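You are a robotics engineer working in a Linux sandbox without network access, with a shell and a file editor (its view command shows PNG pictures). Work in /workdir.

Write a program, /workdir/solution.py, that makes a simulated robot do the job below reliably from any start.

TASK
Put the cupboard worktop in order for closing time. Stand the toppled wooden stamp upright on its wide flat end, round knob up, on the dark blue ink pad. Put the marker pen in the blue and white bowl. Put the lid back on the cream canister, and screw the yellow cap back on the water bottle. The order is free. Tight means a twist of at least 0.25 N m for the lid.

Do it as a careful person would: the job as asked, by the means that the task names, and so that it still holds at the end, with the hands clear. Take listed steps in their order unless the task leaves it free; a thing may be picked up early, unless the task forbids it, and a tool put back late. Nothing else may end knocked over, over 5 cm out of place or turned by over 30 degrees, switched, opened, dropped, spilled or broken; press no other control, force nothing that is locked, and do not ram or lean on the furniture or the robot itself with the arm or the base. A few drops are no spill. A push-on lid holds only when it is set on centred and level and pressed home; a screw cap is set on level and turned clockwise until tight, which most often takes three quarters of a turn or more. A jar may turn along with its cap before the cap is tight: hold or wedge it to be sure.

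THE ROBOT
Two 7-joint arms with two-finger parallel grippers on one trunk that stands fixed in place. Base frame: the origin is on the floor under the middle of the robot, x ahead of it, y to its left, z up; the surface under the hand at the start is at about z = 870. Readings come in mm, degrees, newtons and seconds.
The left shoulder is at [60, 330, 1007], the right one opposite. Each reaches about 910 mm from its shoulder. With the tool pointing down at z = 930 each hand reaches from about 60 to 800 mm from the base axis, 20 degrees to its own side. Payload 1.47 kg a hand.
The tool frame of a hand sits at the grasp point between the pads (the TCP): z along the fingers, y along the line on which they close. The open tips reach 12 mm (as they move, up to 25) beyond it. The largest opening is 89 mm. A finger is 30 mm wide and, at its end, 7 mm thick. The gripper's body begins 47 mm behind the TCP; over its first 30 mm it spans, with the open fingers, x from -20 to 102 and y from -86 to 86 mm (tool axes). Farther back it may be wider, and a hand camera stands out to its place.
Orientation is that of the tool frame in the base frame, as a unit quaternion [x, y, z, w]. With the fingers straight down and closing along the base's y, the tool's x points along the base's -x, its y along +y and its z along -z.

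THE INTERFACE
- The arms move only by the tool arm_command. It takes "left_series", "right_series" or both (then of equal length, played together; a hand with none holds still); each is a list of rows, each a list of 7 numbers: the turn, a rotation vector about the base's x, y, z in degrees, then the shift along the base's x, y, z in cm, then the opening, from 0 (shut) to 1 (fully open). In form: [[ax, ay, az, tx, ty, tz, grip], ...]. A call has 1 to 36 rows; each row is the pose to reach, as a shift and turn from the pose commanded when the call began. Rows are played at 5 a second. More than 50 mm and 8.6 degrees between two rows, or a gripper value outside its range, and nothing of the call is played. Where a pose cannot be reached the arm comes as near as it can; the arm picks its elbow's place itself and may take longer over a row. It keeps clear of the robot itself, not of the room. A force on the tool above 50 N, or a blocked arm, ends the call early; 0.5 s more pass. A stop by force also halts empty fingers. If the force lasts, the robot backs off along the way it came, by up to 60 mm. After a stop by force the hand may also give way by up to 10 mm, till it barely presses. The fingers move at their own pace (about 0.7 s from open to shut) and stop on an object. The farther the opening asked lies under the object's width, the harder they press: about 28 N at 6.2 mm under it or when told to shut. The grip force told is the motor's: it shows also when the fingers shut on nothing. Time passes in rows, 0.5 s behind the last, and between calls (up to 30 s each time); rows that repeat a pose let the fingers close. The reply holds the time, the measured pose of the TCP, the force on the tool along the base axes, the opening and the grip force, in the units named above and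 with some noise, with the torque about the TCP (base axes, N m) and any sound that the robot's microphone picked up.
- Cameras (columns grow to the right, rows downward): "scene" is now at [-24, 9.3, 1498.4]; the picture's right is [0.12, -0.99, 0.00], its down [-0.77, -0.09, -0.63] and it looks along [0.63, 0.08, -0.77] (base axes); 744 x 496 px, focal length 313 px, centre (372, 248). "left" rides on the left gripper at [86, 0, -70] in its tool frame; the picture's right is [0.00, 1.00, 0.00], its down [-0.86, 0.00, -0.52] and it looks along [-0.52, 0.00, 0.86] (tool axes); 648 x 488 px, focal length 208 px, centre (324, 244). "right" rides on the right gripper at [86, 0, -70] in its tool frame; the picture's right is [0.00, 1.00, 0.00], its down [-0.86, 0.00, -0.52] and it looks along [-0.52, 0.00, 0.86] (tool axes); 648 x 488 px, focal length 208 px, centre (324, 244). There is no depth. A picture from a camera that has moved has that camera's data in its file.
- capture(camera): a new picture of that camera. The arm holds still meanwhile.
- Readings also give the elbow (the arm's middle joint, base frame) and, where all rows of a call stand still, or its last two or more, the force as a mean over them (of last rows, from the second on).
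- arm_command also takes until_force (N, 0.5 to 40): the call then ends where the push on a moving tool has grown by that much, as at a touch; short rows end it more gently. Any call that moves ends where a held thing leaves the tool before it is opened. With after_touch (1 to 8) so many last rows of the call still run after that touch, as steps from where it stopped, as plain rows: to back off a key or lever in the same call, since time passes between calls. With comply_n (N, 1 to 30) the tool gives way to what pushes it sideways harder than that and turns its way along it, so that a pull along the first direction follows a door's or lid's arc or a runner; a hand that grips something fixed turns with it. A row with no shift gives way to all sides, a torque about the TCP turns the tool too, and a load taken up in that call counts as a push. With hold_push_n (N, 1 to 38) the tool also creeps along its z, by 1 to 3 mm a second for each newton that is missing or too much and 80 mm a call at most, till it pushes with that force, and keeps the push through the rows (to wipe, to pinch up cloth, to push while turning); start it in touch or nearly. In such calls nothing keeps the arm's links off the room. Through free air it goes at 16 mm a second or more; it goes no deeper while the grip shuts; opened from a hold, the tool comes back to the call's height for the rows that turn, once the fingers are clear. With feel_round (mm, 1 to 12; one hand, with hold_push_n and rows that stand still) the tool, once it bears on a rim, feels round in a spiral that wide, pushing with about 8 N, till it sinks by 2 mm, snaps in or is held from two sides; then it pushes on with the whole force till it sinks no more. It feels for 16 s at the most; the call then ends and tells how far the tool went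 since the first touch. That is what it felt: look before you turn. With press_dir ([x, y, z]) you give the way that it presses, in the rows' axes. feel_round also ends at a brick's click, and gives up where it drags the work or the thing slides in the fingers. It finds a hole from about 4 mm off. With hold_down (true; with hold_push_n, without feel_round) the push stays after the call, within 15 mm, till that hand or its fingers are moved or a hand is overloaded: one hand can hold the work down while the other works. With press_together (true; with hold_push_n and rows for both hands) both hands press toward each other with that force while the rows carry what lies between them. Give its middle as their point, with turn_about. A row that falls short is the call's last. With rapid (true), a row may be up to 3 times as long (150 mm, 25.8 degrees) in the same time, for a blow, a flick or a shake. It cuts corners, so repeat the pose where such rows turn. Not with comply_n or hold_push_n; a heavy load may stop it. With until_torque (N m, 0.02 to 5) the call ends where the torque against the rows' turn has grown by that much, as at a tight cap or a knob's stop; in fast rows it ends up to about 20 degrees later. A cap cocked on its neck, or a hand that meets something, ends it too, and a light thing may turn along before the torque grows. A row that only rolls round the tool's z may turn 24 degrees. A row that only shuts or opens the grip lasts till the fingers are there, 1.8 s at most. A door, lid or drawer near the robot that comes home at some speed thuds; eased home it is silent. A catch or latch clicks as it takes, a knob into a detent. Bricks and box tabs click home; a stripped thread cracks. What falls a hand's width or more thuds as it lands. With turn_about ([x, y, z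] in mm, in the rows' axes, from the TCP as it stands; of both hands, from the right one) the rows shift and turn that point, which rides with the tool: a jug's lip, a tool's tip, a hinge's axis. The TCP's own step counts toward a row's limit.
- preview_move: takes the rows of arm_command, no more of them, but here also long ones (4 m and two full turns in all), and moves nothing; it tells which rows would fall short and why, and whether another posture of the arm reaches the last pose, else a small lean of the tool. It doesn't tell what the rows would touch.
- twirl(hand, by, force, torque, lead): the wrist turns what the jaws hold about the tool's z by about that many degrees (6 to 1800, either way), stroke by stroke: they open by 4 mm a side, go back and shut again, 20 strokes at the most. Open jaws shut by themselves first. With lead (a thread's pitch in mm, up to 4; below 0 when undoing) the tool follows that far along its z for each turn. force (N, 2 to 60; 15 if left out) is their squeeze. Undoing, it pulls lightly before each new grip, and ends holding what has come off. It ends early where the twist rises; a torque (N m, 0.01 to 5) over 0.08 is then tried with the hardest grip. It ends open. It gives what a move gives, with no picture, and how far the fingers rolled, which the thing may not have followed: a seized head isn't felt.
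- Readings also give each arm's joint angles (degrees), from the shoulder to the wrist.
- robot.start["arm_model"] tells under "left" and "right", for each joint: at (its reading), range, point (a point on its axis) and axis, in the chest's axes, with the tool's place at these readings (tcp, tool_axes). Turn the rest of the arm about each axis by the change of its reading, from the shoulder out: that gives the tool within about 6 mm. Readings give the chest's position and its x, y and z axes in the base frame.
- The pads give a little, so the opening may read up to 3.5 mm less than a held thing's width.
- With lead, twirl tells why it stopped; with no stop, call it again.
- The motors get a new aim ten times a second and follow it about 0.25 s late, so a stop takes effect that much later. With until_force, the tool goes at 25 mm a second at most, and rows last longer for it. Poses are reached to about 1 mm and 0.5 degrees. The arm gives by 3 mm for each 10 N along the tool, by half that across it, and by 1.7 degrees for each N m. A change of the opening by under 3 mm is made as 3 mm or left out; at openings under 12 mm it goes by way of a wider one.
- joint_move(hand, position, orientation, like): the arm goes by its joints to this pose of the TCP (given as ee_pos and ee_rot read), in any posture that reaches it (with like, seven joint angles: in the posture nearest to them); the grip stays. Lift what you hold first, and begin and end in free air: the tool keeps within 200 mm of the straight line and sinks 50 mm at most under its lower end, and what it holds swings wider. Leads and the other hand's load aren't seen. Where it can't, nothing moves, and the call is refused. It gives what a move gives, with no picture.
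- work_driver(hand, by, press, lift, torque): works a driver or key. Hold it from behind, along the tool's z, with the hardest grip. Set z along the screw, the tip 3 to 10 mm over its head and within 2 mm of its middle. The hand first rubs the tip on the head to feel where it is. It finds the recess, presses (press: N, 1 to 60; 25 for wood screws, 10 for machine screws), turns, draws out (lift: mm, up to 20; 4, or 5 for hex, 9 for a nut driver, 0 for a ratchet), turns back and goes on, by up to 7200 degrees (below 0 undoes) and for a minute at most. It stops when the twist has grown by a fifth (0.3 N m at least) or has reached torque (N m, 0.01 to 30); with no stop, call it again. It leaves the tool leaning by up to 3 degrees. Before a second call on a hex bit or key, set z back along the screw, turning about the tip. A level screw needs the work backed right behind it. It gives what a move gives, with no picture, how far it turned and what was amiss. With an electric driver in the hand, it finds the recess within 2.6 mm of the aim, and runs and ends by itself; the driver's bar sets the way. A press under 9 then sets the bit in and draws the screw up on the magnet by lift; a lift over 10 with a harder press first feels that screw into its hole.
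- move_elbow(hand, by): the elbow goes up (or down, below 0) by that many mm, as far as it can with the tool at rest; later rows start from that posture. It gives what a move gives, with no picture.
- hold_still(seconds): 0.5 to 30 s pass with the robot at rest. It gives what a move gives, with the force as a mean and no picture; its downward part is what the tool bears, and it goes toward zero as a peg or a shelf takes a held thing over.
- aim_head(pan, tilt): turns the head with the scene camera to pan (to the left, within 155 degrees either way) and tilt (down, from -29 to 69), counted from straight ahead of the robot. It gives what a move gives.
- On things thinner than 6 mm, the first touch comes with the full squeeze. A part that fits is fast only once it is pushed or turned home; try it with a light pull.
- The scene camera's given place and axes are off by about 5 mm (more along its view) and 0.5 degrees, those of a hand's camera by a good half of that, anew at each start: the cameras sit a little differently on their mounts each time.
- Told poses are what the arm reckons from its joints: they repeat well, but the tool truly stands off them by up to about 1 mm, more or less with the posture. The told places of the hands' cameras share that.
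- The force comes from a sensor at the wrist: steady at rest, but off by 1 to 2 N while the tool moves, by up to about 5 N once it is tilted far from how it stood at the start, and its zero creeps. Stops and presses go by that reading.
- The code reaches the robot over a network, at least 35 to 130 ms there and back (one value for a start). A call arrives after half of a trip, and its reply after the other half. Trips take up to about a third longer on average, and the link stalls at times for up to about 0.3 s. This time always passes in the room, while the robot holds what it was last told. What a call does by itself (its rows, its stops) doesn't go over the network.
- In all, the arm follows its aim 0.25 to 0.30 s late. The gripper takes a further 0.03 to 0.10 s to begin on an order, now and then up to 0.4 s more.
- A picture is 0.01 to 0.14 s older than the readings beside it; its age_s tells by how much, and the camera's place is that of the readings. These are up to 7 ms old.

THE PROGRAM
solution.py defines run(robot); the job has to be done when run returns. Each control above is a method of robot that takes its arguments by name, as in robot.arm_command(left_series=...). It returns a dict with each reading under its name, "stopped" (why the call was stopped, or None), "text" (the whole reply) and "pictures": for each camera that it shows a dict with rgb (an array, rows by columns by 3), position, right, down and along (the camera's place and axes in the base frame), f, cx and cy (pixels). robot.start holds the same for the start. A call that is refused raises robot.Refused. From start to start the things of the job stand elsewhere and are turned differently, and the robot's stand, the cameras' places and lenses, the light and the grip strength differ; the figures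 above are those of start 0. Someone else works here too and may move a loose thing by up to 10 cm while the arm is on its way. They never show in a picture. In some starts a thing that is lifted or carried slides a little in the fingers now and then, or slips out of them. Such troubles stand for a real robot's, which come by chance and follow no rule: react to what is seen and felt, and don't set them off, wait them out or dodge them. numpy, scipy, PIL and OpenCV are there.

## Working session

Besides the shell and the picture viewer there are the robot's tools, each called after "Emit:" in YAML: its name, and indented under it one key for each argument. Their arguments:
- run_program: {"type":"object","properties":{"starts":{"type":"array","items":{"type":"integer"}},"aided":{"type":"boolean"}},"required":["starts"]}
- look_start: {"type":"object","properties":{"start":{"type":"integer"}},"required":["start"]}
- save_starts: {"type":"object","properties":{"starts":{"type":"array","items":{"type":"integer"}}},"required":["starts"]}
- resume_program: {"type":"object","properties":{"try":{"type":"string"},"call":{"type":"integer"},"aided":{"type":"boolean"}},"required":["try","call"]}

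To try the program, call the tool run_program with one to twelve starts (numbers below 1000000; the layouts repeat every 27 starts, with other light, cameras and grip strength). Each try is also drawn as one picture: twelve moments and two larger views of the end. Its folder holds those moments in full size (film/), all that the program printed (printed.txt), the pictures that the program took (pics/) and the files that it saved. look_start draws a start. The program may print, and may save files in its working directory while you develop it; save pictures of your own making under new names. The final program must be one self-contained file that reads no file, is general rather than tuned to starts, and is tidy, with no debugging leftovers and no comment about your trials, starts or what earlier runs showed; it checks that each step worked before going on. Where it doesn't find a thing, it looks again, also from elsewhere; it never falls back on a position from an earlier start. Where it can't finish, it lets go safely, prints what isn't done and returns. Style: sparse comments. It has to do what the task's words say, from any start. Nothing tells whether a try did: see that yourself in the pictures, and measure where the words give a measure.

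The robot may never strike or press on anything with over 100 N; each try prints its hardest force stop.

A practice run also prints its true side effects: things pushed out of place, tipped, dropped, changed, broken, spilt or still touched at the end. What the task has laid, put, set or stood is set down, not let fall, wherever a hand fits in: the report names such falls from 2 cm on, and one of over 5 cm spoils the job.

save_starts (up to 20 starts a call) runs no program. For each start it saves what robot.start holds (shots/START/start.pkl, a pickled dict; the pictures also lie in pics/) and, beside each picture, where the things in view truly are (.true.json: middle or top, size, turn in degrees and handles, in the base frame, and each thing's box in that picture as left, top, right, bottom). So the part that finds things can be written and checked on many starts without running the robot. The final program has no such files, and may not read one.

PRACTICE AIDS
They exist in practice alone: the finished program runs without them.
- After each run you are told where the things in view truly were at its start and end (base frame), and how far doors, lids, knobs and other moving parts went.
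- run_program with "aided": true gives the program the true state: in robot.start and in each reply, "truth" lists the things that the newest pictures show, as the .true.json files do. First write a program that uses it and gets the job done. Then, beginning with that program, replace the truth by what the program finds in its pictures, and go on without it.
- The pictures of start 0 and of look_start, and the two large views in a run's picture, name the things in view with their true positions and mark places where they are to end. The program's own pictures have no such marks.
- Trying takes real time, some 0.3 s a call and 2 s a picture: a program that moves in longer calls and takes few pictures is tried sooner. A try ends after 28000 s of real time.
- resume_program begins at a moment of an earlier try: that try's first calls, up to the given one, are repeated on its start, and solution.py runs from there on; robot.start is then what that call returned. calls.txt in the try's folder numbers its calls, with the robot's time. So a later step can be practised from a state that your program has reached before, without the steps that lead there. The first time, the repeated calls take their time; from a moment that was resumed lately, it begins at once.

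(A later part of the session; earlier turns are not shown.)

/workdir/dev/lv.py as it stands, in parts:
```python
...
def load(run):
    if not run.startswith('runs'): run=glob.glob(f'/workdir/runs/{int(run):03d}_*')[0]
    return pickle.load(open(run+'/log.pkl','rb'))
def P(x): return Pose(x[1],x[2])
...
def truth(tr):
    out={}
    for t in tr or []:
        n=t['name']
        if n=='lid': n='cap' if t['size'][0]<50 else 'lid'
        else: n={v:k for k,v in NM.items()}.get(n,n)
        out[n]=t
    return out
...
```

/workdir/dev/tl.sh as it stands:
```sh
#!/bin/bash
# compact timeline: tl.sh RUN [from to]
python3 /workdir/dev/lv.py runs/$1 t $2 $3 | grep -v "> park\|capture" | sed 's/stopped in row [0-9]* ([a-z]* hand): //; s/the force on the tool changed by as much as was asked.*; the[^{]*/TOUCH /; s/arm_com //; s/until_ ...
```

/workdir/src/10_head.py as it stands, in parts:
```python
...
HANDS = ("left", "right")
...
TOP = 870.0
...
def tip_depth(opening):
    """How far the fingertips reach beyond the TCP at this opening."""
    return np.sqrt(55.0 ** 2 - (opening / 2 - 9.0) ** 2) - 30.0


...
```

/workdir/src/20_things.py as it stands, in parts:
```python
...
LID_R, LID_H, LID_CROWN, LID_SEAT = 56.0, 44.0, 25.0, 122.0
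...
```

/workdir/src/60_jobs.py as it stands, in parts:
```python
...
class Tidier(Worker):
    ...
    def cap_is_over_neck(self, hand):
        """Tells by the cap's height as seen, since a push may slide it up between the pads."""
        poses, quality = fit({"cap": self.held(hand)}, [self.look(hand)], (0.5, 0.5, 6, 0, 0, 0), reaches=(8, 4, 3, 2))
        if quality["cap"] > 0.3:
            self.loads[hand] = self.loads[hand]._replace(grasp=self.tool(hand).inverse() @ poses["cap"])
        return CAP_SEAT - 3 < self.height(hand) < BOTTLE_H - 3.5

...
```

Emit:
run_program:
  starts: [51,52,54,55,56,57,58,59,60,61,62,63]
  aided: true

```text
start 51: the program ran to its end; ended at 350 s after 173 calls; force stops 0; side effects: none; picture: runs/033_start51/film.png
truly, at the start (base frame, mm): rubber stamp middle [419.0, 265.0, 886.0], turned 100.0 degrees; ink pad middle [408.0, 80.0, 876.0], turned -145.0 degrees; water bottle middle [615.0, 44.0, 976.0], turned 62.0 degrees; canister middle [423.0, -313.0, 937.0], turned -108.0 degrees; marker pen middle [403.0, -174.0, 879.0], turned -167.0 degrees; cereal bowl middle [798.0, -32.0, 904.0], turned 84.0 degrees; lid middle [486.0, -50.0, 876.0], turned 90.0 degrees; roll of bin bags middle [544.0, 280.0, 896.0], turned 90.0 degrees; spray bottle trigger middle [806.0, 157.0, 1095.0], turned to -0.0 degrees (shut 0.0, open 20.0)
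truly, at the end (base frame, mm): rubber stamp middle [407.0, 79.0, 922.0], turned 35.0 degrees; ink pad middle [408.0, 80.0, 876.0], turned -145.0 degrees; water bottle middle [616.0, 45.0, 976.0], turned 62.0 degrees; canister middle [424.0, -313.0, 937.0], turned -108.0 degrees; marker pen middle [814.0, -15.0, 919.0], turned -135.0 degrees; cereal bowl middle [798.0, -32.0, 904.0], turned 84.0 degrees; lid middle [424.0, -313.0, 1013.0], turned 90.0 degrees; roll of bin bags middle [544.0, 280.0, 896.0], turned 90.0 degrees; microfibre cloth middle [499.0, 571.0, 873.0], its own corners [[673.0, 411.0, 873.0], [658.0, 734.0, 873.0], [335.0, 725.0, 874.0], [350.0, 402.0, 873.0]], 100% lying open
truly, parts that move: spray bottle trigger turns from 0 (shut) to 20 (open) degrees: -0 at the start, -0 to -0 on the way, -0 at the end; right store cupboard door turns from 0 (shut) to 108 (open) degrees: 0 at the start, 0 to 0 on the way, 0 at the end

start 52: the program ran to its end; ended at 323 s after 162 calls; force stops 0; side effects: none; picture: runs/033_start52/film.png
truly, at the start (base frame, mm): rubber stamp middle [419.0, 215.0, 886.0], turned 100.0 degrees; ink pad middle [372.0, 102.0, 876.0], turned 65.0 degrees; water bottle middle [591.0, 75.0, 976.0], turned 33.0 degrees; canister middle [455.0, -398.0, 937.0], turned -112.0 degrees; marker pen middle [406.0, -95.0, 879.0], turned 179.0 degrees; cereal bowl middle [763.0, -53.0, 904.0], turned -89.0 degrees; lid middle [400.0, -17.0, 876.0], turned 90.0 degrees; spray bottle trigger middle [720.0, 189.0, 1095.0], turned to -0.0 degrees (shut 0.0, open 20.0); roll of bin bags middle [544.0, 230.0, 896.0], turned 90.0 degrees; spray bottle middle [720.0, 153.0, 1005.0], turned -90.0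 degrees
truly, at the end (base frame, mm): rubber stamp middle [373.0, 101.0, 922.0], turned 45.0 degrees; ink pad middle [372.0, 102.0, 876.0], turned 65.0 degrees; water bottle middle [591.0, 75.0, 976.0], turned 29.0 degrees; canister middle [455.0, -398.0, 937.0], turned -112.0 degrees; marker pen middle [773.0, -32.0, 919.0], turned -120.0 degrees; cereal bowl middle [763.0, -53.0, 904.0], turned -89.0 degrees; lid middle [455.0, -398.0, 1013.0], turned 75.0 degrees; spray bottle trigger middle [720.0, 189.0, 1095.0], turned to -0.0 degrees (shut 0.0, open 20.0); microfibre cloth middle [499.0, 521.0, 873.0], its own corners [[673.0, 361.0, 873.0], [658.0, 684.0, 873.0], [335.0, 675.0, 874.0], [350.0, 352.0, 873.0]], 100% lying open; lid middle [591.0, 75.0, 1080.0], turned 151.0 degrees; roll of bin bags middle [544.0, 230.0, 896.0], turned 90.0 degrees
truly, parts that move: spray bottle trigger turns from 0 (shut) to 20 (open) degrees: -0 at the start, -0 to -0 on the way, -0 at the end; right store cupboard door turns from 0 (shut) to 108 (open) degrees: 0 at the start, 0 to 0 on the way, 0 at the end

start 54: the program ran to its end; ended at 349 s after 182 calls; force stops 0; side effects: none; picture: runs/033_start54/film.png
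truly, at the start (base frame, mm): rubber stamp middle [319.0, 265.0, 886.0], turned 100.0 degrees; ink pad middle [305.0, 153.0, 876.0], turned -38.0 degrees; water bottle middle [404.0, 1.0, 976.0], turned 59.0 degrees; canister middle [277.0, -162.0, 937.0], turned -107.0 degrees; marker pen middle [448.0, -368.0, 879.0], turned 174.0 degrees; cereal bowl middle [704.0, -239.0, 904.0], turned -23.0 degrees; spray bottle trigger middle [588.0, 157.0, 1095.0], turned to -0.0 degrees (shut 0.0, open 20.0); spray bottle middle [588.0, 121.0, 1005.0], turned -90.0 degrees; lid middle [488.0, -250.0, 892.0], turned 90.0 degrees; lid middle [268.0, -50.0, 876.0], turned 90.0 degrees; roll of bin bags middle [444.0, 280.0, 896.0], turned 90.0 degrees
truly, at the end (base frame, mm): rubber stamp middle [305.0, 154.0, 922.0], turned -178.0 degrees; ink pad middle [305.0, 153.0, 876.0], turned -38.0 degrees; water bottle middle [403.0, 1.0, 976.0], turned 60.0 degrees; canister middle [277.0, -161.0, 937.0], turned -107.0 degrees; marker pen middle [716.0, -258.0, 919.0], turned 120.0 degrees; cereal bowl middle [704.0, -239.0, 904.0], turned -23.0 degrees; spray bottle trigger middle [588.0, 157.0, 1095.0], turned to -0.0 degrees (shut 0.0, open 20.0); lid middle [277.0, -161.0, 1014.0], turned 118.0 degrees; roll of bin bags middle [444.0, 280.0, 896.0], turned 90.0 degrees; microfibre cloth middle [399.0, 571.0, 873.0], its own corners [[573.0, 411.0, 873.0], [558.0, 734.0, 873.0], [235.0, 725.0, 874.0], [250.0, 402.0, 873.0]], 100% lying open
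truly, parts that move: spray bottle trigger turns from 0 (shut) to 20 (open) degrees: -0 at the start, -0 to -0 on the way, -0 at the end; right store cupboard door turns from 0 (shut) to 108 (open) degrees: 0 at the start, 0 to 0 on the way, 0 at the end
Trouble: the fingers did not get round the stamp.

start 55: the program ran to its end; ended at 323 s after 158 calls; force stops 0; side effects: none; picture: runs/033_start55/film.png
truly, at the start (base frame, mm): rubber stamp middle [427.0, 271.0, 886.0], turned 96.0 degrees; ink pad middle [398.0, 192.0, 876.0], turned -51.0 degrees; water bottle middle [599.0, 122.0, 976.0], turned -177.0 degrees; canister middle [497.0, -316.0, 937.0], turned 73.0 degrees; marker pen middle [558.0, -110.0, 879.0], turned -89.0 degrees; cereal bowl middle [761.0, -56.0, 904.0], turned 26.0 degrees
truly, at the end (base frame, mm): rubber stamp middle [399.0, 193.0, 922.0], turned 9.0 degrees; ink pad middle [398.0, 192.0, 876.0], turned -51.0 degrees; water bottle middle [599.0, 121.0, 976.0], turned -180.0 degrees; canister middle [498.0, -316.0, 937.0], turned 73.0 degrees; marker pen middle [774.0, -37.0, 920.0], turned 60.0 degrees; cereal bowl middle [761.0, -56.0, 904.0], turned 26.0 degrees; lid middle [498.0, -316.0, 1013.0], turned 90.0 degrees; lid middle [599.0, 121.0, 1080.0], turned 33.0 degrees; roll of bin bags middle [544.0, 280.0, 896.0], turned 90.0 degrees; microfibre cloth middle [499.0, 571.0, 873.0], its own corners [[673.0, 411.0, 873.0], [658.0, 734.0, 873.0], [335.0, 725.0, 874.0], [350.0, 402.0, 873.0]], 100% lying open
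truly, parts that move: spray bottle trigger turns from 0 (shut) to 20 (open) degrees: -0 at the start, -0 to -0 on the way, -0 at the end; right store cupboard door turns from 0 (shut) to 108 (open) degrees: 0 at the start, 0 to 0 on the way, 0 at the end

start 56: the program ran to its end; ended at 301 s after 162 calls; force stops 0; side effects: none; picture: runs/033_start56/film.png
truly, at the start (base frame, mm): rubber stamp middle [321.0, 235.0, 886.0], turned 80.0 degrees; ink pad middle [282.0, 162.0, 876.0], turned -122.0 degrees; water bottle middle [374.0, -266.0, 976.0], turned -166.0 degrees; canister middle [268.0, -393.0, 937.0], turned -39.0 degrees; marker pen middle [321.0, -43.0, 879.0], turned -92.0 degrees; cereal bowl middle [690.0, -212.0, 904.0], turned -20.0 degrees; spray bottle trigger middle [587.0, 107.0, 1095.0], turned to -0.0 degrees (shut 0.0, open 20.0); lid middle [267.0, -100.0, 876.0], turned 90.0 degrees; spray bottle middle [587.0, 71.0, 1005.0], turned -90.0 degrees; roll of bin bags middle [444.0, 230.0, 896.0], turned 90.0 degrees; lid middle [487.0, -300.0, 892.0], turned 90.0 degrees; sev crumb middle [279.0, 268.0, 872.0], turned -119.0 degrees; sev crumb middle [268.0, 269.0, 872.0], turned -178.0 degrees; sev crumb middle [295.0, 274.0, 872.0], turned 146.0 degrees
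truly, at the end (base frame, mm): rubber stamp middle [281.0, 165.0, 922.0], turned 28.0 degrees; ink pad middle [282.0, 162.0, 876.0], turned -122.0 degrees; water bottle middle [373.0, -267.0, 976.0], turned -165.0 degrees; canister middle [268.0, -393.0, 937.0], turned -39.0 degrees; marker pen middle [702.0, -194.0, 919.0], turned 59.0 degrees; cereal bowl middle [690.0, -212.0, 904.0], turned -20.0 degrees; lid middle [373.0, -267.0, 1080.0], turned -134.0 degrees; lid middle [269.0, -393.0, 1014.0], turned 90.0 degrees; spray bottle trigger middle [587.0, 107.0, 1095.0], turned to -0.0 degrees (shut 0.0, open 20.0); microfibre cloth middle [399.0, 521.0, 873.0], its own corners [[573.0, 361.0, 873.0], [558.0, 684.0, 873.0], [235.0, 675.0, 874.0], [250.0, 352.0, 873.0]], 100% lying open; roll of bin bags middle [444.0, 230.0, 896.0], turned 90.0 degrees
truly, parts that move: spray bottle trigger turns from 0 (shut) to 20 (open) degrees: -0 at the start, -0 to -0 on the way, -0 at the end; right store cupboard door turns from 0 (shut) to 108 (open) degrees: 0 at the start, 0 to 0 on the way, 0 at the end

start 57: the program ran to its end; ended at 328 s after 158 calls; force stops 0; side effects: none; picture: runs/033_start57/film.png
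truly, at the start (base frame, mm): rubber stamp middle [419.0, 215.0, 886.0], turned 100.0 degrees; ink pad middle [359.0, 12.0, 876.0], turned -50.0 degrees; water bottle middle [653.0, -247.0, 976.0], turned -4.0 degrees; canister middle [418.0, -375.0, 937.0], turned 94.0 degrees; marker pen middle [610.0, -132.0, 879.0], turned 38.0 degrees; cereal bowl middle [799.0, -210.0, 904.0], turned 89.0 degrees; lid middle [400.0, -202.0, 876.0], turned 90.0 degrees; spray bottle trigger middle [720.0, 4.0, 1095.0], turned to -0.0 degrees (shut 0.0, open 20.0); sev crumb middle [369.0, 268.0, 872.0], turned 180.0 degrees; sev crumb middle [394.0, 270.0, 872.0], turned 149.0 degrees; roll of bin bags middle [544.0, 230.0, 896.0], turned 90.0 degrees; lid middle [620.0, -402.0, 892.0], turned 90.0 degrees
truly, at the end (base frame, mm): rubber stamp middle [359.0, 13.0, 922.0], turned 70.0 degrees; ink pad middle [359.0, 12.0, 876.0], turned -50.0 degrees; water bottle middle [653.0, -247.0, 976.0], turned -4.0 degrees; canister middle [418.0, -374.0, 937.0], turned 94.0 degrees; marker pen middle [806.0, -204.0, 925.0], turned 45.0 degrees; cereal bowl middle [799.0, -210.0, 904.0], turned 89.0 degrees; lid middle [418.0, -374.0, 1013.0], turned 90.0 degrees; lid middle [653.0, -247.0, 1080.0], turned -157.0 degrees; microfibre cloth middle [499.0, 521.0, 873.0], its own corners [[673.0, 361.0, 873.0], [658.0, 684.0, 873.0], [335.0, 675.0, 874.0], [350.0, 352.0, 873.0]], 100% lying open; roll of bin bags middle [544.0, 230.0, 896.0], turned 90.0 degrees
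truly, parts that move: spray bottle trigger turns from 0 (shut) to 20 (open) degrees: -0 at the start, -0 to -0 on the way, -0 at the end; right store cupboard door turns from 0 (shut) to 108 (open) degrees: 0 at the start, 0 to 0 on the way, 0 at the end

start 58: the program ran to its end; ended at 306 s after 171 calls; force stops 0; side effects: none; picture: runs/033_start58/film.png
truly, at the start (base frame, mm): rubber stamp middle [369.0, 265.0, 886.0], turned 100.0 degrees; ink pad middle [299.0, 173.0, 876.0], turned 81.0 degrees; water bottle middle [496.0, 124.0, 976.0], turned -143.0 degrees; canister middle [409.0, -346.0, 937.0], turned -143.0 degrees; marker pen middle [403.0, -97.0, 879.0], turned 174.0 degrees; cereal bowl middle [737.0, -90.0, 904.0], turned -79.0 degrees; spray bottle trigger middle [712.0, 157.0, 1095.0], turned to -0.0 degrees (shut 0.0, open 20.0); lid middle [392.0, -50.0, 876.0], turned 90.0 degrees; roll of bin bags middle [494.0, 280.0, 896.0], turned 90.0 degrees; sev crumb middle [344.0, 320.0, 872.0], turned 149.0 degrees; sev crumb middle [320.0, 317.0, 872.0], turned 180.0 degrees; sev crumb middle [320.0, 343.0, 872.0], turned -114.0 degrees; spray bottle middle [712.0, 121.0, 1005.0], turned -90.0 degrees
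truly, at the end (base frame, mm): rubber stamp middle [301.0, 172.0, 922.0], turned 21.0 degrees; ink pad middle [299.0, 173.0, 876.0], turned 81.0 degrees; water bottle middle [496.0, 124.0, 976.0], turned -143.0 degrees; canister middle [410.0, -346.0, 937.0], turned -142.0 degrees; marker pen middle [747.0, -70.0, 919.0], turned -120.0 degrees; cereal bowl middle [737.0, -90.0, 904.0], turned -79.0 degrees; lid middle [410.0, -346.0, 1013.0], turned 75.0 degrees; lid middle [496.0, 124.0, 1080.0], turned -165.0 degrees; roll of bin bags middle [494.0, 280.0, 896.0], turned 90.0 degrees; microfibre cloth middle [449.0, 571.0, 873.0], its own corners [[623.0, 410.0, 873.0], [608.0, 734.0, 873.0], [285.0, 725.0, 874.0], [300.0, 402.0, 873.0]], 100% lying open; spray bottle trigger middle [712.0, 157.0, 1095.0], turned to -0.0 degrees (shut 0.0, open 20.0)
truly, parts that move: spray bottle trigger turns from 0 (shut) to 20 (open) degrees: -0 at the start, -0 to -0 on the way, -0 at the end; right store cupboard door turns from 0 (shut) to 108 (open) degrees: 0 at the start, 0 to 0 on the way, 0 at the end

start 59: the program ran to its end; ended at 333 s after 163 calls; force stops 0; side effects: none; picture: runs/033_start59/film.png
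truly, at the start (base frame, mm): rubber stamp middle [369.0, 315.0, 886.0], turned 100.0 degrees; ink pad middle [359.0, 210.0, 876.0], turned 96.0 degrees; water bottle middle [520.0, 66.0, 976.0], turned -118.0 degrees; canister middle [427.0, -253.0, 937.0], turned 131.0 degrees; marker pen middle [274.0, -32.0, 879.0], turned -73.0 degrees; cereal bowl middle [696.0, 52.0, 904.0], turned 121.0 degrees; spray bottle trigger middle [670.0, 271.0, 1095.0], turned to -0.0 degrees (shut 0.0, open 20.0); lid middle [350.0, 64.0, 876.0], turned 90.0 degrees; roll of bin bags middle [494.0, 330.0, 896.0], turned 90.0 degrees; lid middle [570.0, -136.0, 892.0], turned 90.0 degrees; spray bottle middle [670.0, 235.0, 1005.0], turned -90.0 degrees; sev crumb middle [343.0, 370.0, 872.0], turned 149.0 degrees; sev crumb middle [319.0, 368.0, 872.0], turned 180.0 degrees
truly, at the end (base frame, mm): rubber stamp middle [359.0, 211.0, 922.0], turned 7.0 degrees; ink pad middle [359.0, 210.0, 876.0], turned 96.0 degrees; water bottle middle [520.0, 67.0, 976.0], turned -118.0 degrees; canister middle [427.0, -253.0, 937.0], turned 131.0 degrees; marker pen middle [708.0, 71.0, 919.0], turned 60.0 degrees; cereal bowl middle [696.0, 52.0, 904.0], turned 121.0 degrees; lid middle [427.0, -253.0, 1014.0], turned 75.0 degrees; spray bottle trigger middle [670.0, 271.0, 1095.0], turned to -0.0 degrees (shut 0.0, open 20.0); roll of bin bags middle [494.0, 330.0, 896.0], turned 90.0 degrees; sev crumb middle [343.0, 370.0, 872.0], turned 149.0 degrees; sev crumb middle [320.0, 393.0, 872.0], turned -114.0 degrees; lid middle [520.0, 67.0, 1080.0], turned -173.0 degrees; sev crumb middle [319.0, 368.0, 872.0], turned 180.0 degrees; spray bottle middle [670.0, 235.0, 1005.0], turned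 -90.0 degrees; microfibre cloth middle [449.0, 621.0, 873.0], its own corners [[623.0, 461.0, 873.0], [608.0, 784.0, 873.0], [285.0, 775.0, 874.0], [300.0, 452.0, 873.0]], 100% lying open
truly, parts that move: spray bottle trigger turns from 0 (shut) to 20 (open) degrees: -0 at the start, -0 to -0 on the way, -0 at the end; right store cupboard door turns from 0 (shut) to 108 (open) degrees: 0 at the start, 0 to 0 on the way, 0 at the end

start 60: the program ran to its end; ended at 385 s after 187 calls; force stops 0; side effects: none; picture: runs/033_start60/film.png
truly, at the start (base frame, mm): rubber stamp middle [369.0, 265.0, 886.0], turned 100.0 degrees; ink pad middle [449.0, 82.0, 876.0], turned 11.0 degrees; water bottle middle [546.0, -30.0, 976.0], turned 37.0 degrees; canister middle [302.0, -160.0, 937.0], turned 86.0 degrees; marker pen middle [366.0, 4.0, 879.0], turned -9.0 degrees; cereal bowl middle [702.0, -63.0, 904.0], turned -8.0 degrees; roll of bin bags middle [494.0, 280.0, 896.0], turned 90.0 degrees; lid middle [420.0, -50.0, 876.0], turned 90.0 degrees; spray bottle trigger middle [740.0, 157.0, 1095.0], turned to -0.0 degrees (shut 0.0, open 20.0)
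truly, at the end (base frame, mm): rubber stamp middle [449.0, 83.0, 922.0], turned -145.0 degrees; ink pad middle [449.0, 82.0, 876.0], turned 11.0 degrees; water bottle middle [545.0, -29.0, 976.0], turned 34.0 degrees; canister middle [302.0, -160.0, 937.0], turned 86.0 degrees; marker pen middle [712.0, -44.0, 919.0], turned -120.0 degrees; cereal bowl middle [702.0, -63.0, 904.0], turned -8.0 degrees; lid middle [302.0, -160.0, 1013.0], turned 102.0 degrees; roll of bin bags middle [494.0, 280.0, 896.0], turned 90.0 degrees; microfibre cloth middle [449.0, 571.0, 873.0], its own corners [[623.0, 410.0, 873.0], [608.0, 734.0, 873.0], [285.0, 725.0, 874.0], [300.0, 402.0, 873.0]], 100% lying open; spray bottle trigger middle [740.0, 157.0, 1095.0], turned to -0.0 degrees (shut 0.0, open 20.0)
truly, parts that move: spray bottle trigger turns from 0 (shut) to 20 (open) degrees: -0 at the start, -0 to -0 on the way, -0 at the end; right store cupboard door turns from 0 (shut) to 108 (open) degrees: 0 at the start, 0 to 0 on the way, 0 at the end
Trouble: the stamp slipped out of the fingers.

start 61: the program ran to its end; ended at 382 s after 195 calls; force stops 0; side effects: none; picture: runs/033_start61/film.png
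truly, at the start (base frame, mm): rubber stamp middle [369.0, 265.0, 886.0], turned 100.0 degrees; ink pad middle [425.0, 48.0, 876.0], turned 73.0 degrees; water bottle middle [609.0, 110.0, 976.0], turned -5.0 degrees; canister middle [419.0, -227.0, 937.0], turned -152.0 degrees; marker pen middle [491.0, -102.0, 879.0], turned 2.0 degrees; cereal bowl middle [698.0, -49.0, 904.0], turned -105.0 degrees; roll of bin bags middle [494.0, 280.0, 896.0], turned 90.0 degrees; lid middle [445.0, -50.0, 876.0], turned 90.0 degrees; spray bottle trigger middle [765.0, 157.0, 1095.0], turned to -0.0 degrees (shut 0.0, open 20.0)
truly, at the end (base frame, mm): rubber stamp middle [425.0, 47.0, 922.0], turned 53.0 degrees; ink pad middle [425.0, 48.0, 876.0], turned 73.0 degrees; water bottle middle [609.0, 110.0, 976.0], turned -5.0 degrees; canister middle [419.0, -227.0, 937.0], turned -152.0 degrees; marker pen middle [714.0, -35.0, 919.0], turned 44.0 degrees; cereal bowl middle [698.0, -49.0, 904.0], turned -105.0 degrees; lid middle [419.0, -227.0, 1013.0], turned 105.0 degrees; roll of bin bags middle [494.0, 280.0, 896.0], turned 90.0 degrees; lid middle [609.0, 110.0, 1080.0], turned 52.0 degrees; microfibre cloth middle [449.0, 571.0, 873.0], its own corners [[623.0, 410.0, 873.0], [608.0, 734.0, 873.0], [285.0, 725.0, 874.0], [300.0, 402.0, 873.0]], 100% lying open
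truly, parts that move: spray bottle trigger turns from 0 (shut) to 20 (open) degrees: -0 at the start, -0 to -0 on the way, -0 at the end; right store cupboard door turns from 0 (shut) to 108 (open) degrees: 0 at the start, 0 to 0 on the way, 0 at the end
Trouble: the fingers did not get round the stamp.

start 62: the program ran to its end; ended at 296 s after 155 calls; force stops 0; side effects: none; picture: runs/033_start62/film.png
truly, at the start (base frame, mm): rubber stamp middle [423.0, 263.0, 886.0], turned 105.0 degrees; ink pad middle [396.0, 200.0, 876.0], turned 6.0 degrees; water bottle middle [387.0, 53.0, 976.0], turned -58.0 degrees; canister middle [426.0, -306.0, 937.0], turned -148.0 degrees; marker pen middle [447.0, -113.0, 879.0], turned -90.0 degrees; cereal bowl middle [644.0, -27.0, 904.0], turned -92.0 degrees; spray bottle trigger middle [674.0, 157.0, 1095.0], turned to -0.0 degrees (shut 0.0, open 20.0)
truly, at the end (base frame, mm): rubber stamp middle [398.0, 199.0, 922.0], turned -174.0 degrees; ink pad middle [396.0, 200.0, 876.0], turned 6.0 degrees; water bottle middle [387.0, 53.0, 976.0], turned -58.0 degrees; canister middle [426.0, -306.0, 937.0], turned -148.0 degrees; marker pen middle [654.0, -8.0, 919.0], turned -120.0 degrees; cereal bowl middle [644.0, -27.0, 904.0], turned -92.0 degrees; lid middle [426.0, -306.0, 1013.0], turned 90.0 degrees; spray bottle trigger middle [674.0, 157.0, 1095.0], turned to -0.0 degrees (shut 0.0, open 20.0); lid middle [387.0, 53.0, 1080.0], turned -26.0 degrees; roll of bin bags middle [544.0, 280.0, 896.0], turned 90.0 degrees; microfibre cloth middle [499.0, 571.0, 873.0], its own corners [[673.0, 410.0, 873.0], [658.0, 734.0, 873.0], [335.0, 725.0, 874.0], [350.0, 402.0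, 873.0]], 100% lying open
truly, parts that move: spray bottle trigger turns from 0 (shut) to 20 (open) degrees: -0 at the start, -0 to -0 on the way, -0 at the end; right store cupboard door turns from 0 (shut) to 108 (open) degrees: 0 at the start, 0 to 0 on the way, 0 at the end

start 63: the program ran to its end; ended at 302 s after 159 calls; force stops 0; side effects: none; picture: runs/033_start63/film.png
truly, at the start (base frame, mm): rubber stamp middle [464.0, 308.0, 886.0], turned 28.0 degrees; ink pad middle [400.0, 198.0, 876.0], turned 45.0 degrees; water bottle middle [547.0, 75.0, 976.0], turned 55.0 degrees; canister middle [358.0, -178.0, 937.0], turned -165.0 degrees; marker pen middle [361.0, -94.0, 879.0], turned -1.0 degrees; cereal bowl middle [803.0, -69.0, 904.0], turned -18.0 degrees; lid middle [400.0, 0.0, 876.0], turned 90.0 degrees; spray bottle trigger middle [720.0, 207.0, 1095.0], turned to -0.0 degrees (shut 0.0, open 20.0); roll of bin bags middle [544.0, 280.0, 896.0], turned 90.0 degrees; lid middle [620.0, -200.0, 892.0], turned 90.0 degrees; spray bottle middle [720.0, 171.0, 1005.0], turned -90.0 degrees
truly, at the end (base frame, mm): rubber stamp middle [399.0, 197.0, 922.0], turned -175.0 degrees; ink pad middle [400.0, 198.0, 876.0], turned 45.0 degrees; water bottle middle [547.0, 75.0, 976.0], turned 53.0 degrees; canister middle [358.0, -178.0, 937.0], turned -165.0 degrees; marker pen middle [799.0, -78.0, 924.0], turned -120.0 degrees; cereal bowl middle [803.0, -69.0, 904.0], turned -18.0 degrees; lid middle [359.0, -178.0, 1014.0], turned 90.0 degrees; spray bottle trigger middle [720.0, 207.0, 1095.0], turned to -0.0 degrees (shut 0.0, open 20.0); lid middle [547.0, 75.0, 1080.0], turned 168.0 degrees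; roll of bin bags middle [544.0, 280.0, 896.0], turned 90.0 degrees; microfibre cloth middle [499.0, 571.0, 873.0], its own corners [[673.0, 410.0, 873.0], [658.0, 734.0, 873.0], [335.0, 725.0, 874.0], [350.0, 402.0, 873.0]], 100% lying open
truly, parts that move: spray bottle trigger turns from 0 (shut) to 20 (open) degrees: -0 at the start, -0 to -0 on the way, -0 at the end; right store cupboard door turns from 0 (shut) to 108 (open) degrees: 0 at the start, 0 to 0 on the way, 0 at the end
```

```bash
cd /workdir && cat > dev/chk.py <<'E'
import sys,os; sys.path.insert(0,'/workdir/dev')
from rs import *
for run in sorted(glob.glob(f'runs/{sys.argv[1]}*')):
    if not os.path.exists(run+'/log.pkl'): continue
    L=load(run); T={}; tw=[]; heard=[]; over=[]; last=None; fmax=0; n=0; tr=[]
    for e in L:
        if e['kind']=='call':
            n+=1; last=e; r=e['reply']; T.update(truth(r.get('truth')))
            if e['control']=='twirl': tw.append(int(r.get('fingers rolled',0)))
            if r.get('heard'): heard.append(f"{n}:{r['heard']}")
            fmax=max(fmax,*[np.linalg.norm(r.get(h+'_force',[0])) for h in HANDS])
        if e['kind']=='out' and e['fn']=='cap_is_over_neck':
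            h=e['args'][0]; s=last['state']; g=P(e['loads'][h][2]); over.append('%.1f/%.0f(g%.1f)'%(s[h+'_ee_pos'][2]-g.p[2]-TOP,T['cap']['centre'][2]-6.5-TOP,g.p[2]))
    c=lambda k:np.array(T[k]['centre'])
    print(run[5:].ljust(13),'cap',c('cap')-c('bottle'),T['cap'].get('tilt'),'lid',c('lid')-c('canister'),T['lid'].get('tilt'),'stamp',c('stamp')-c('pad'),T['stamp'].get('tilt'),'F%.0f'%fmax,tw,over,heard)
E
python3 dev/chk.py 03[23] 2>&1 | sed 's/\. / /g; s/\.\]/]/g; s/  */ /g' | cut -c1-220; for s in 54 61; do dev/tl.sh 033_start$s | grep -B9 -A1 "TROUBLE close_on" ; done
```

```text
032_start40 cap [ 0 0 104] 0 lid [ 0 0 76] 0 stamp [ 1 0 46] 0 F23 [244] ['206.0/206(g27.5)'] ['86:snap', '87:pop', '92:snap']
032_start41 cap [ 0 0 104] 0 lid [ 0 0 76] 0 stamp [ 1 2 46] 0 F23 [243] ['210.4/212(g25.3)', '204.1/206(g24.9)'] ['89:snap']
032_start42 cap [ 0 0 104] 0 lid [ 0 0 76] 0 stamp [ 17 -644 -860] 89 F23 [262] ['212.1/214(g28.1)', '205.3/206(g28.2)'] ['79:snap', '143:thud', '144:thud, thud, thud']
032_start43 cap [ 0 0 104] 0 lid [ 0 0 76] 0 stamp [ 1 0 46] 0 F23 [253] ['206.7/206(g26.8)'] ['83:snap']
032_start44 cap [ 0 0 104] 0 lid [ 0 0 76] 0 stamp [-1 0 46] 0 F22 [247] ['206.4/206(g27.4)'] ['127:snap']
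032_start45 cap [ 0 0 104] 0 lid [ 0 0 77] 0 stamp [ 0 1 46] 0 F24 [262] ['212.7/212(g27.9)', '206.3/206(g27.7)'] ['81:snap']
032_start46 cap [ 0 0 104] 0 lid [ 1 0 77] 0 stamp [ 0 1 46] 0 F21 [252] ['206.5/206(g26.9)'] ['79:snap']
032_start47 cap [ 0 0 104] 0 lid [ 0 0 76] 0 stamp [-1 1 46] 0 F22 [243] ['207.5/206(g25.9)'] ['85:snap']
032_start48 cap [ 0 0 104] 0 lid [ 0 0 76] 0 stamp [ 1 1 46] 0 F22 [253] ['207.0/206(g26.6)'] ['84:snap']
032_start49 cap [ 0 0 104] 0 lid [ 0 0 76] 0 stamp [ 1 0 46] 0 F23 [259] ['205.5/206(g27.7)'] ['79:snap']
032_start50 cap [ 0 0 104] 0 lid [ 0 0 76] 0 stamp [ 0 -1 46] 0 F22 [254] ['205.9/206(g27.5)'] ['77:snap']
032_start53 cap [ 0 0 104] 0 lid [ 0 0 76] 0 stamp [ 1 1 46] 0 F22 [263] ['206.2/206(g27.7)'] ['82:snap']
033_start51 cap [ 0 0 104] 0 lid [ 0 0 76] 0 stamp [-1 -1 46] 0 F22 [239] ['211.6/214(g28.9)', '205.1/206(g29.0)'] ['99:snap']
033_start52 cap [ 0 0 104] 0 lid [ 0 0 76] 0 stamp [ 1 -1 46] 0 F23 [239] ['206.1/206(g27.6)'] ['78:snap', '79:pop', '85:snap']
033_start54 cap [ 0 0 104] 0 lid [ 0 0 77] 0 stamp [ 0 1 46] 0 F23 [264] ['206.2/206(g27.1)'] ['78:snap']
033_start55 cap [ 0 0 104] 0 lid [ 0 0 76] 0 stamp [ 1 1 46] 0 F21 [243] ['206.2/206(g27.4)'] ['77:snap', '78:pop', '83:snap']
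033_start56 cap [ 0 0 104] 0 lid [ 1 0 77] 0 stamp [-1 3 46] 0 F22 [233] ['212.1/212(g27.3)', '205.5/206(g27.4)'] ['89:snap']
033_start57 cap [ 0 0 104] 0 lid [ 0 0 76] 0 stamp [ 0 1 46] 0 F23 [248] ['205.4/206(g28.0)'] ['76:snap', '77:pop', '82:snap']
033_start58 cap [ 0 0 104] 0 lid [ 0 0 76] 0 stamp [ 2 -1 46] 0 F22 [234] ['206.3/206(g27.6)'] ['93:snap']
033_start59 cap [ 0 0 104] 0 lid [ 0 0 77] 0 stamp [ 0 1 46] 0 F22 [259] ['212.5/212(g27.4)', '206.3/206(g27.5)'] ['80:snap']
033_start60 cap [ 0 0 104] 0 lid [ 0 0 76] 0 stamp [ 0 1 46] 0 F24 [263] ['206.2/206(g27.8)'] ['83:snap']
033_start61 cap [ 0 0 104] 0 lid [ 0 0 76] 0 stamp [ 0 -1 46] 0 F23 [243] ['207.0/206(g26.9)'] ['78:snap', '79:pop', '84:snap']
033_start62 cap [ 0 0 104] 0 lid [ 0 0 76] 0 stamp [ 2 -1 46] 0 F22 [257] ['206.2/206(g27.9)'] ['83:snap']
033_start63 cap [ 0 0 104] 0 lid [ 1 0 77] 0 stamp [-1 -1 46] 0 F23 [260] ['205.9/206(g27.6)'] ['85:snap']
118 t 237.5 [cpu 10] joint_m l [321.6 264.3 1215.1] F[0.1 0.1 0.8] op88.7   
119 t 238.4 l [321.7 264.3 1214.9] F[-0.1 0.0 0.7] op76.9   
122 t 241.6 l [321.9 265.4 974.5] F[0.2 0.0 0.6] op76.9   
      located stamp [319.5 265.8 886. ] err [0.5 0.8 0. ]
   > close_on left stamp 62
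124 t 242.7 l [319.3 266.1 974.5] F[0.1 0.0 0.8] op76.9   
125 t 246.6 l [334.0 268.0 919.6] F[0.3 -0.3 1.6] op77.2 uf=4 TOUCH 
126 t 247.6 l [333.1 267.9 919.6] F[0.5 0.0 2.7] op77.2   
127 t 249.6 l [318.6 266.4 974.5] F[0.0 0.3 0.6] op76.9   
      TROUBLE close_on the fingers did not get round the stamp
      TROUBLE take the fingers did not get round the stamp
124 t 258.1 r [289.7 122.1 1254.4] F[0.3 0.4 -0.5] op76.8   
127 t 262.1 r [362.3 265.0 973.7] F[0.4 0.5 -0.3] op76.8   
      located stamp [368.9 265.2 886. ] err [-0.1  0.2  0. ]
   > close_on right stamp 62
129 t 263.2 r [360.9 263.9 973.9] F[0.5 0.4 -0.3] op76.8   
130 t 267.6 r [383.7 268.1 909.9] F[0.1 0.3 -0.3] op76.8 uf=4  
131 t 269.4 r [383.7 267.9 909.8] F[0.4 0.1 -0.5] op0.0   
132 t 271.1 r [383.6 267.9 909.8] F[0.3 0.4 -0.6] op76.8   
133 t 273.3 r [360.7 263.5 974.0] F[0.3 0.2 -0.7] op76.8   
      TROUBLE close_on the fingers did not get round the stamp
      TROUBLE take the fingers did not get round the stamp
```

```bash
cd /workdir && cat > /tmp/a.py <<'E'
import sys,os; sys.path.insert(0,'/workdir/dev')
from rs import *
import collections
C=collections.defaultdict(list)
for run in sorted(glob.glob('runs/0*')):
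    if not os.path.exists(run+'/log.pkl') or int(run[5:8])<16: continue
    L=load(run); on=False
    for e in L:
        if e['kind']=='in' and e['fn']=='lid_canister': on=True; s=[]; hgt=None
        if on and e['kind']=='call':
            if e['args'].get('hold_push_n')==22:
                s.append('['+e['reply'].get('heard','')+']'); h='left' if 'left_series' in e['args'] else 'right'; hgt=e['state'][h+'_ee_pos'][2]-LID_H-tip_depth(0)-TOP
            elif e['reply'].get('heard'): s.append(e['reply']['heard'])
        if e['kind']=='out' and e['fn']=='lid_canister':
            on=False
            if hgt: C[' '.join(s)].append(round(float(hgt),1))
for k,v in C.items(): print(k,len(v),min(v),max(v))
E
python3 /tmp/a.py; dev/tl.sh 033_start52 72 87
```

```text
snap [] 41 119.2 122.6
snap pop [snap] 3 120.5 120.8
snap pop snap [] 9 120.5 121.7
[snap] 6 120.6 121.1
 72 t 162.2 r [618.5 -214.9 1100.2] F[0.5 0.2 -0.2] op20.7   
 73 t 164.6 r [438.7 -338.5 1100.4] F[0.3 0.3 -0.3] op20.7   
      load [ 0.9  0.7 53.4] [155.3 -89.4   0.7] lid [ 438.9 -339.5 1069. ] err [-0.1 -0.5  0. ] lean 0.6 0
      located canister [ 454.7 -397.4  937.5] err [-0.3  0.6  0.5]
 77 t 168.6 r [454.1 -396.7 1070.4] F[0.0 0.0 -0.2] op20.7 uf=5  
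 78 t 172.4 r [454.4 -396.7 1044.4] F[0.7 0.0 -1.0] op20.7 uf=4 TOUCH {'heard': 'snap'}
 79 t 173.6 r [454.7 -396.5 1045.4] F[0.2 0.1 0.5] op40.6   {'heard': 'pop'}
 80 t 175.4 r [454.3 -396.1 1101.2] F[0.3 0.3 0.6] op40.6   
      located lid [ 455.3 -396.6 1014. ] err [0.3 1.4 0. ]
 82 t 177.0 r [454.3 -396.1 1101.2] F[0.4 0.1 0.6] op0.0   
 83 t 178.4 r [455.1 -396.5 1075.2] F[0.4 0.2 0.7] op0.0   
 84 t 181.1 r [455.6 -396.4 1060.3] F[0.1 0.1 1.3] op0.0 uf=4 TOUCH 
 85 t 184.2 r [455.8 -396.6 1059.1] F[-4.3 0.4 22.2] op0.0 hold_push_n=22  {'heard': 'snap'}
 86 t 186.2 r [454.8 -396.5 1086.4] F[0.2 -0.1 0.2] op0.0   
 87 t 187.4 r [455.4 -396.5 1100.7] F[0.2 0.2 0.4] op0.0   
```

```bash
cd /workdir && sed -i 's/return CAP_SEAT - 3 < self.height(hand) < BOTTLE_H - 3.5/return CAP_SEAT - 3 < self.height(hand) < BOTTLE_H - 4/' src/60_jobs.py && dev/build.sh dev/log.py
```

```text
1860 solution.py
```

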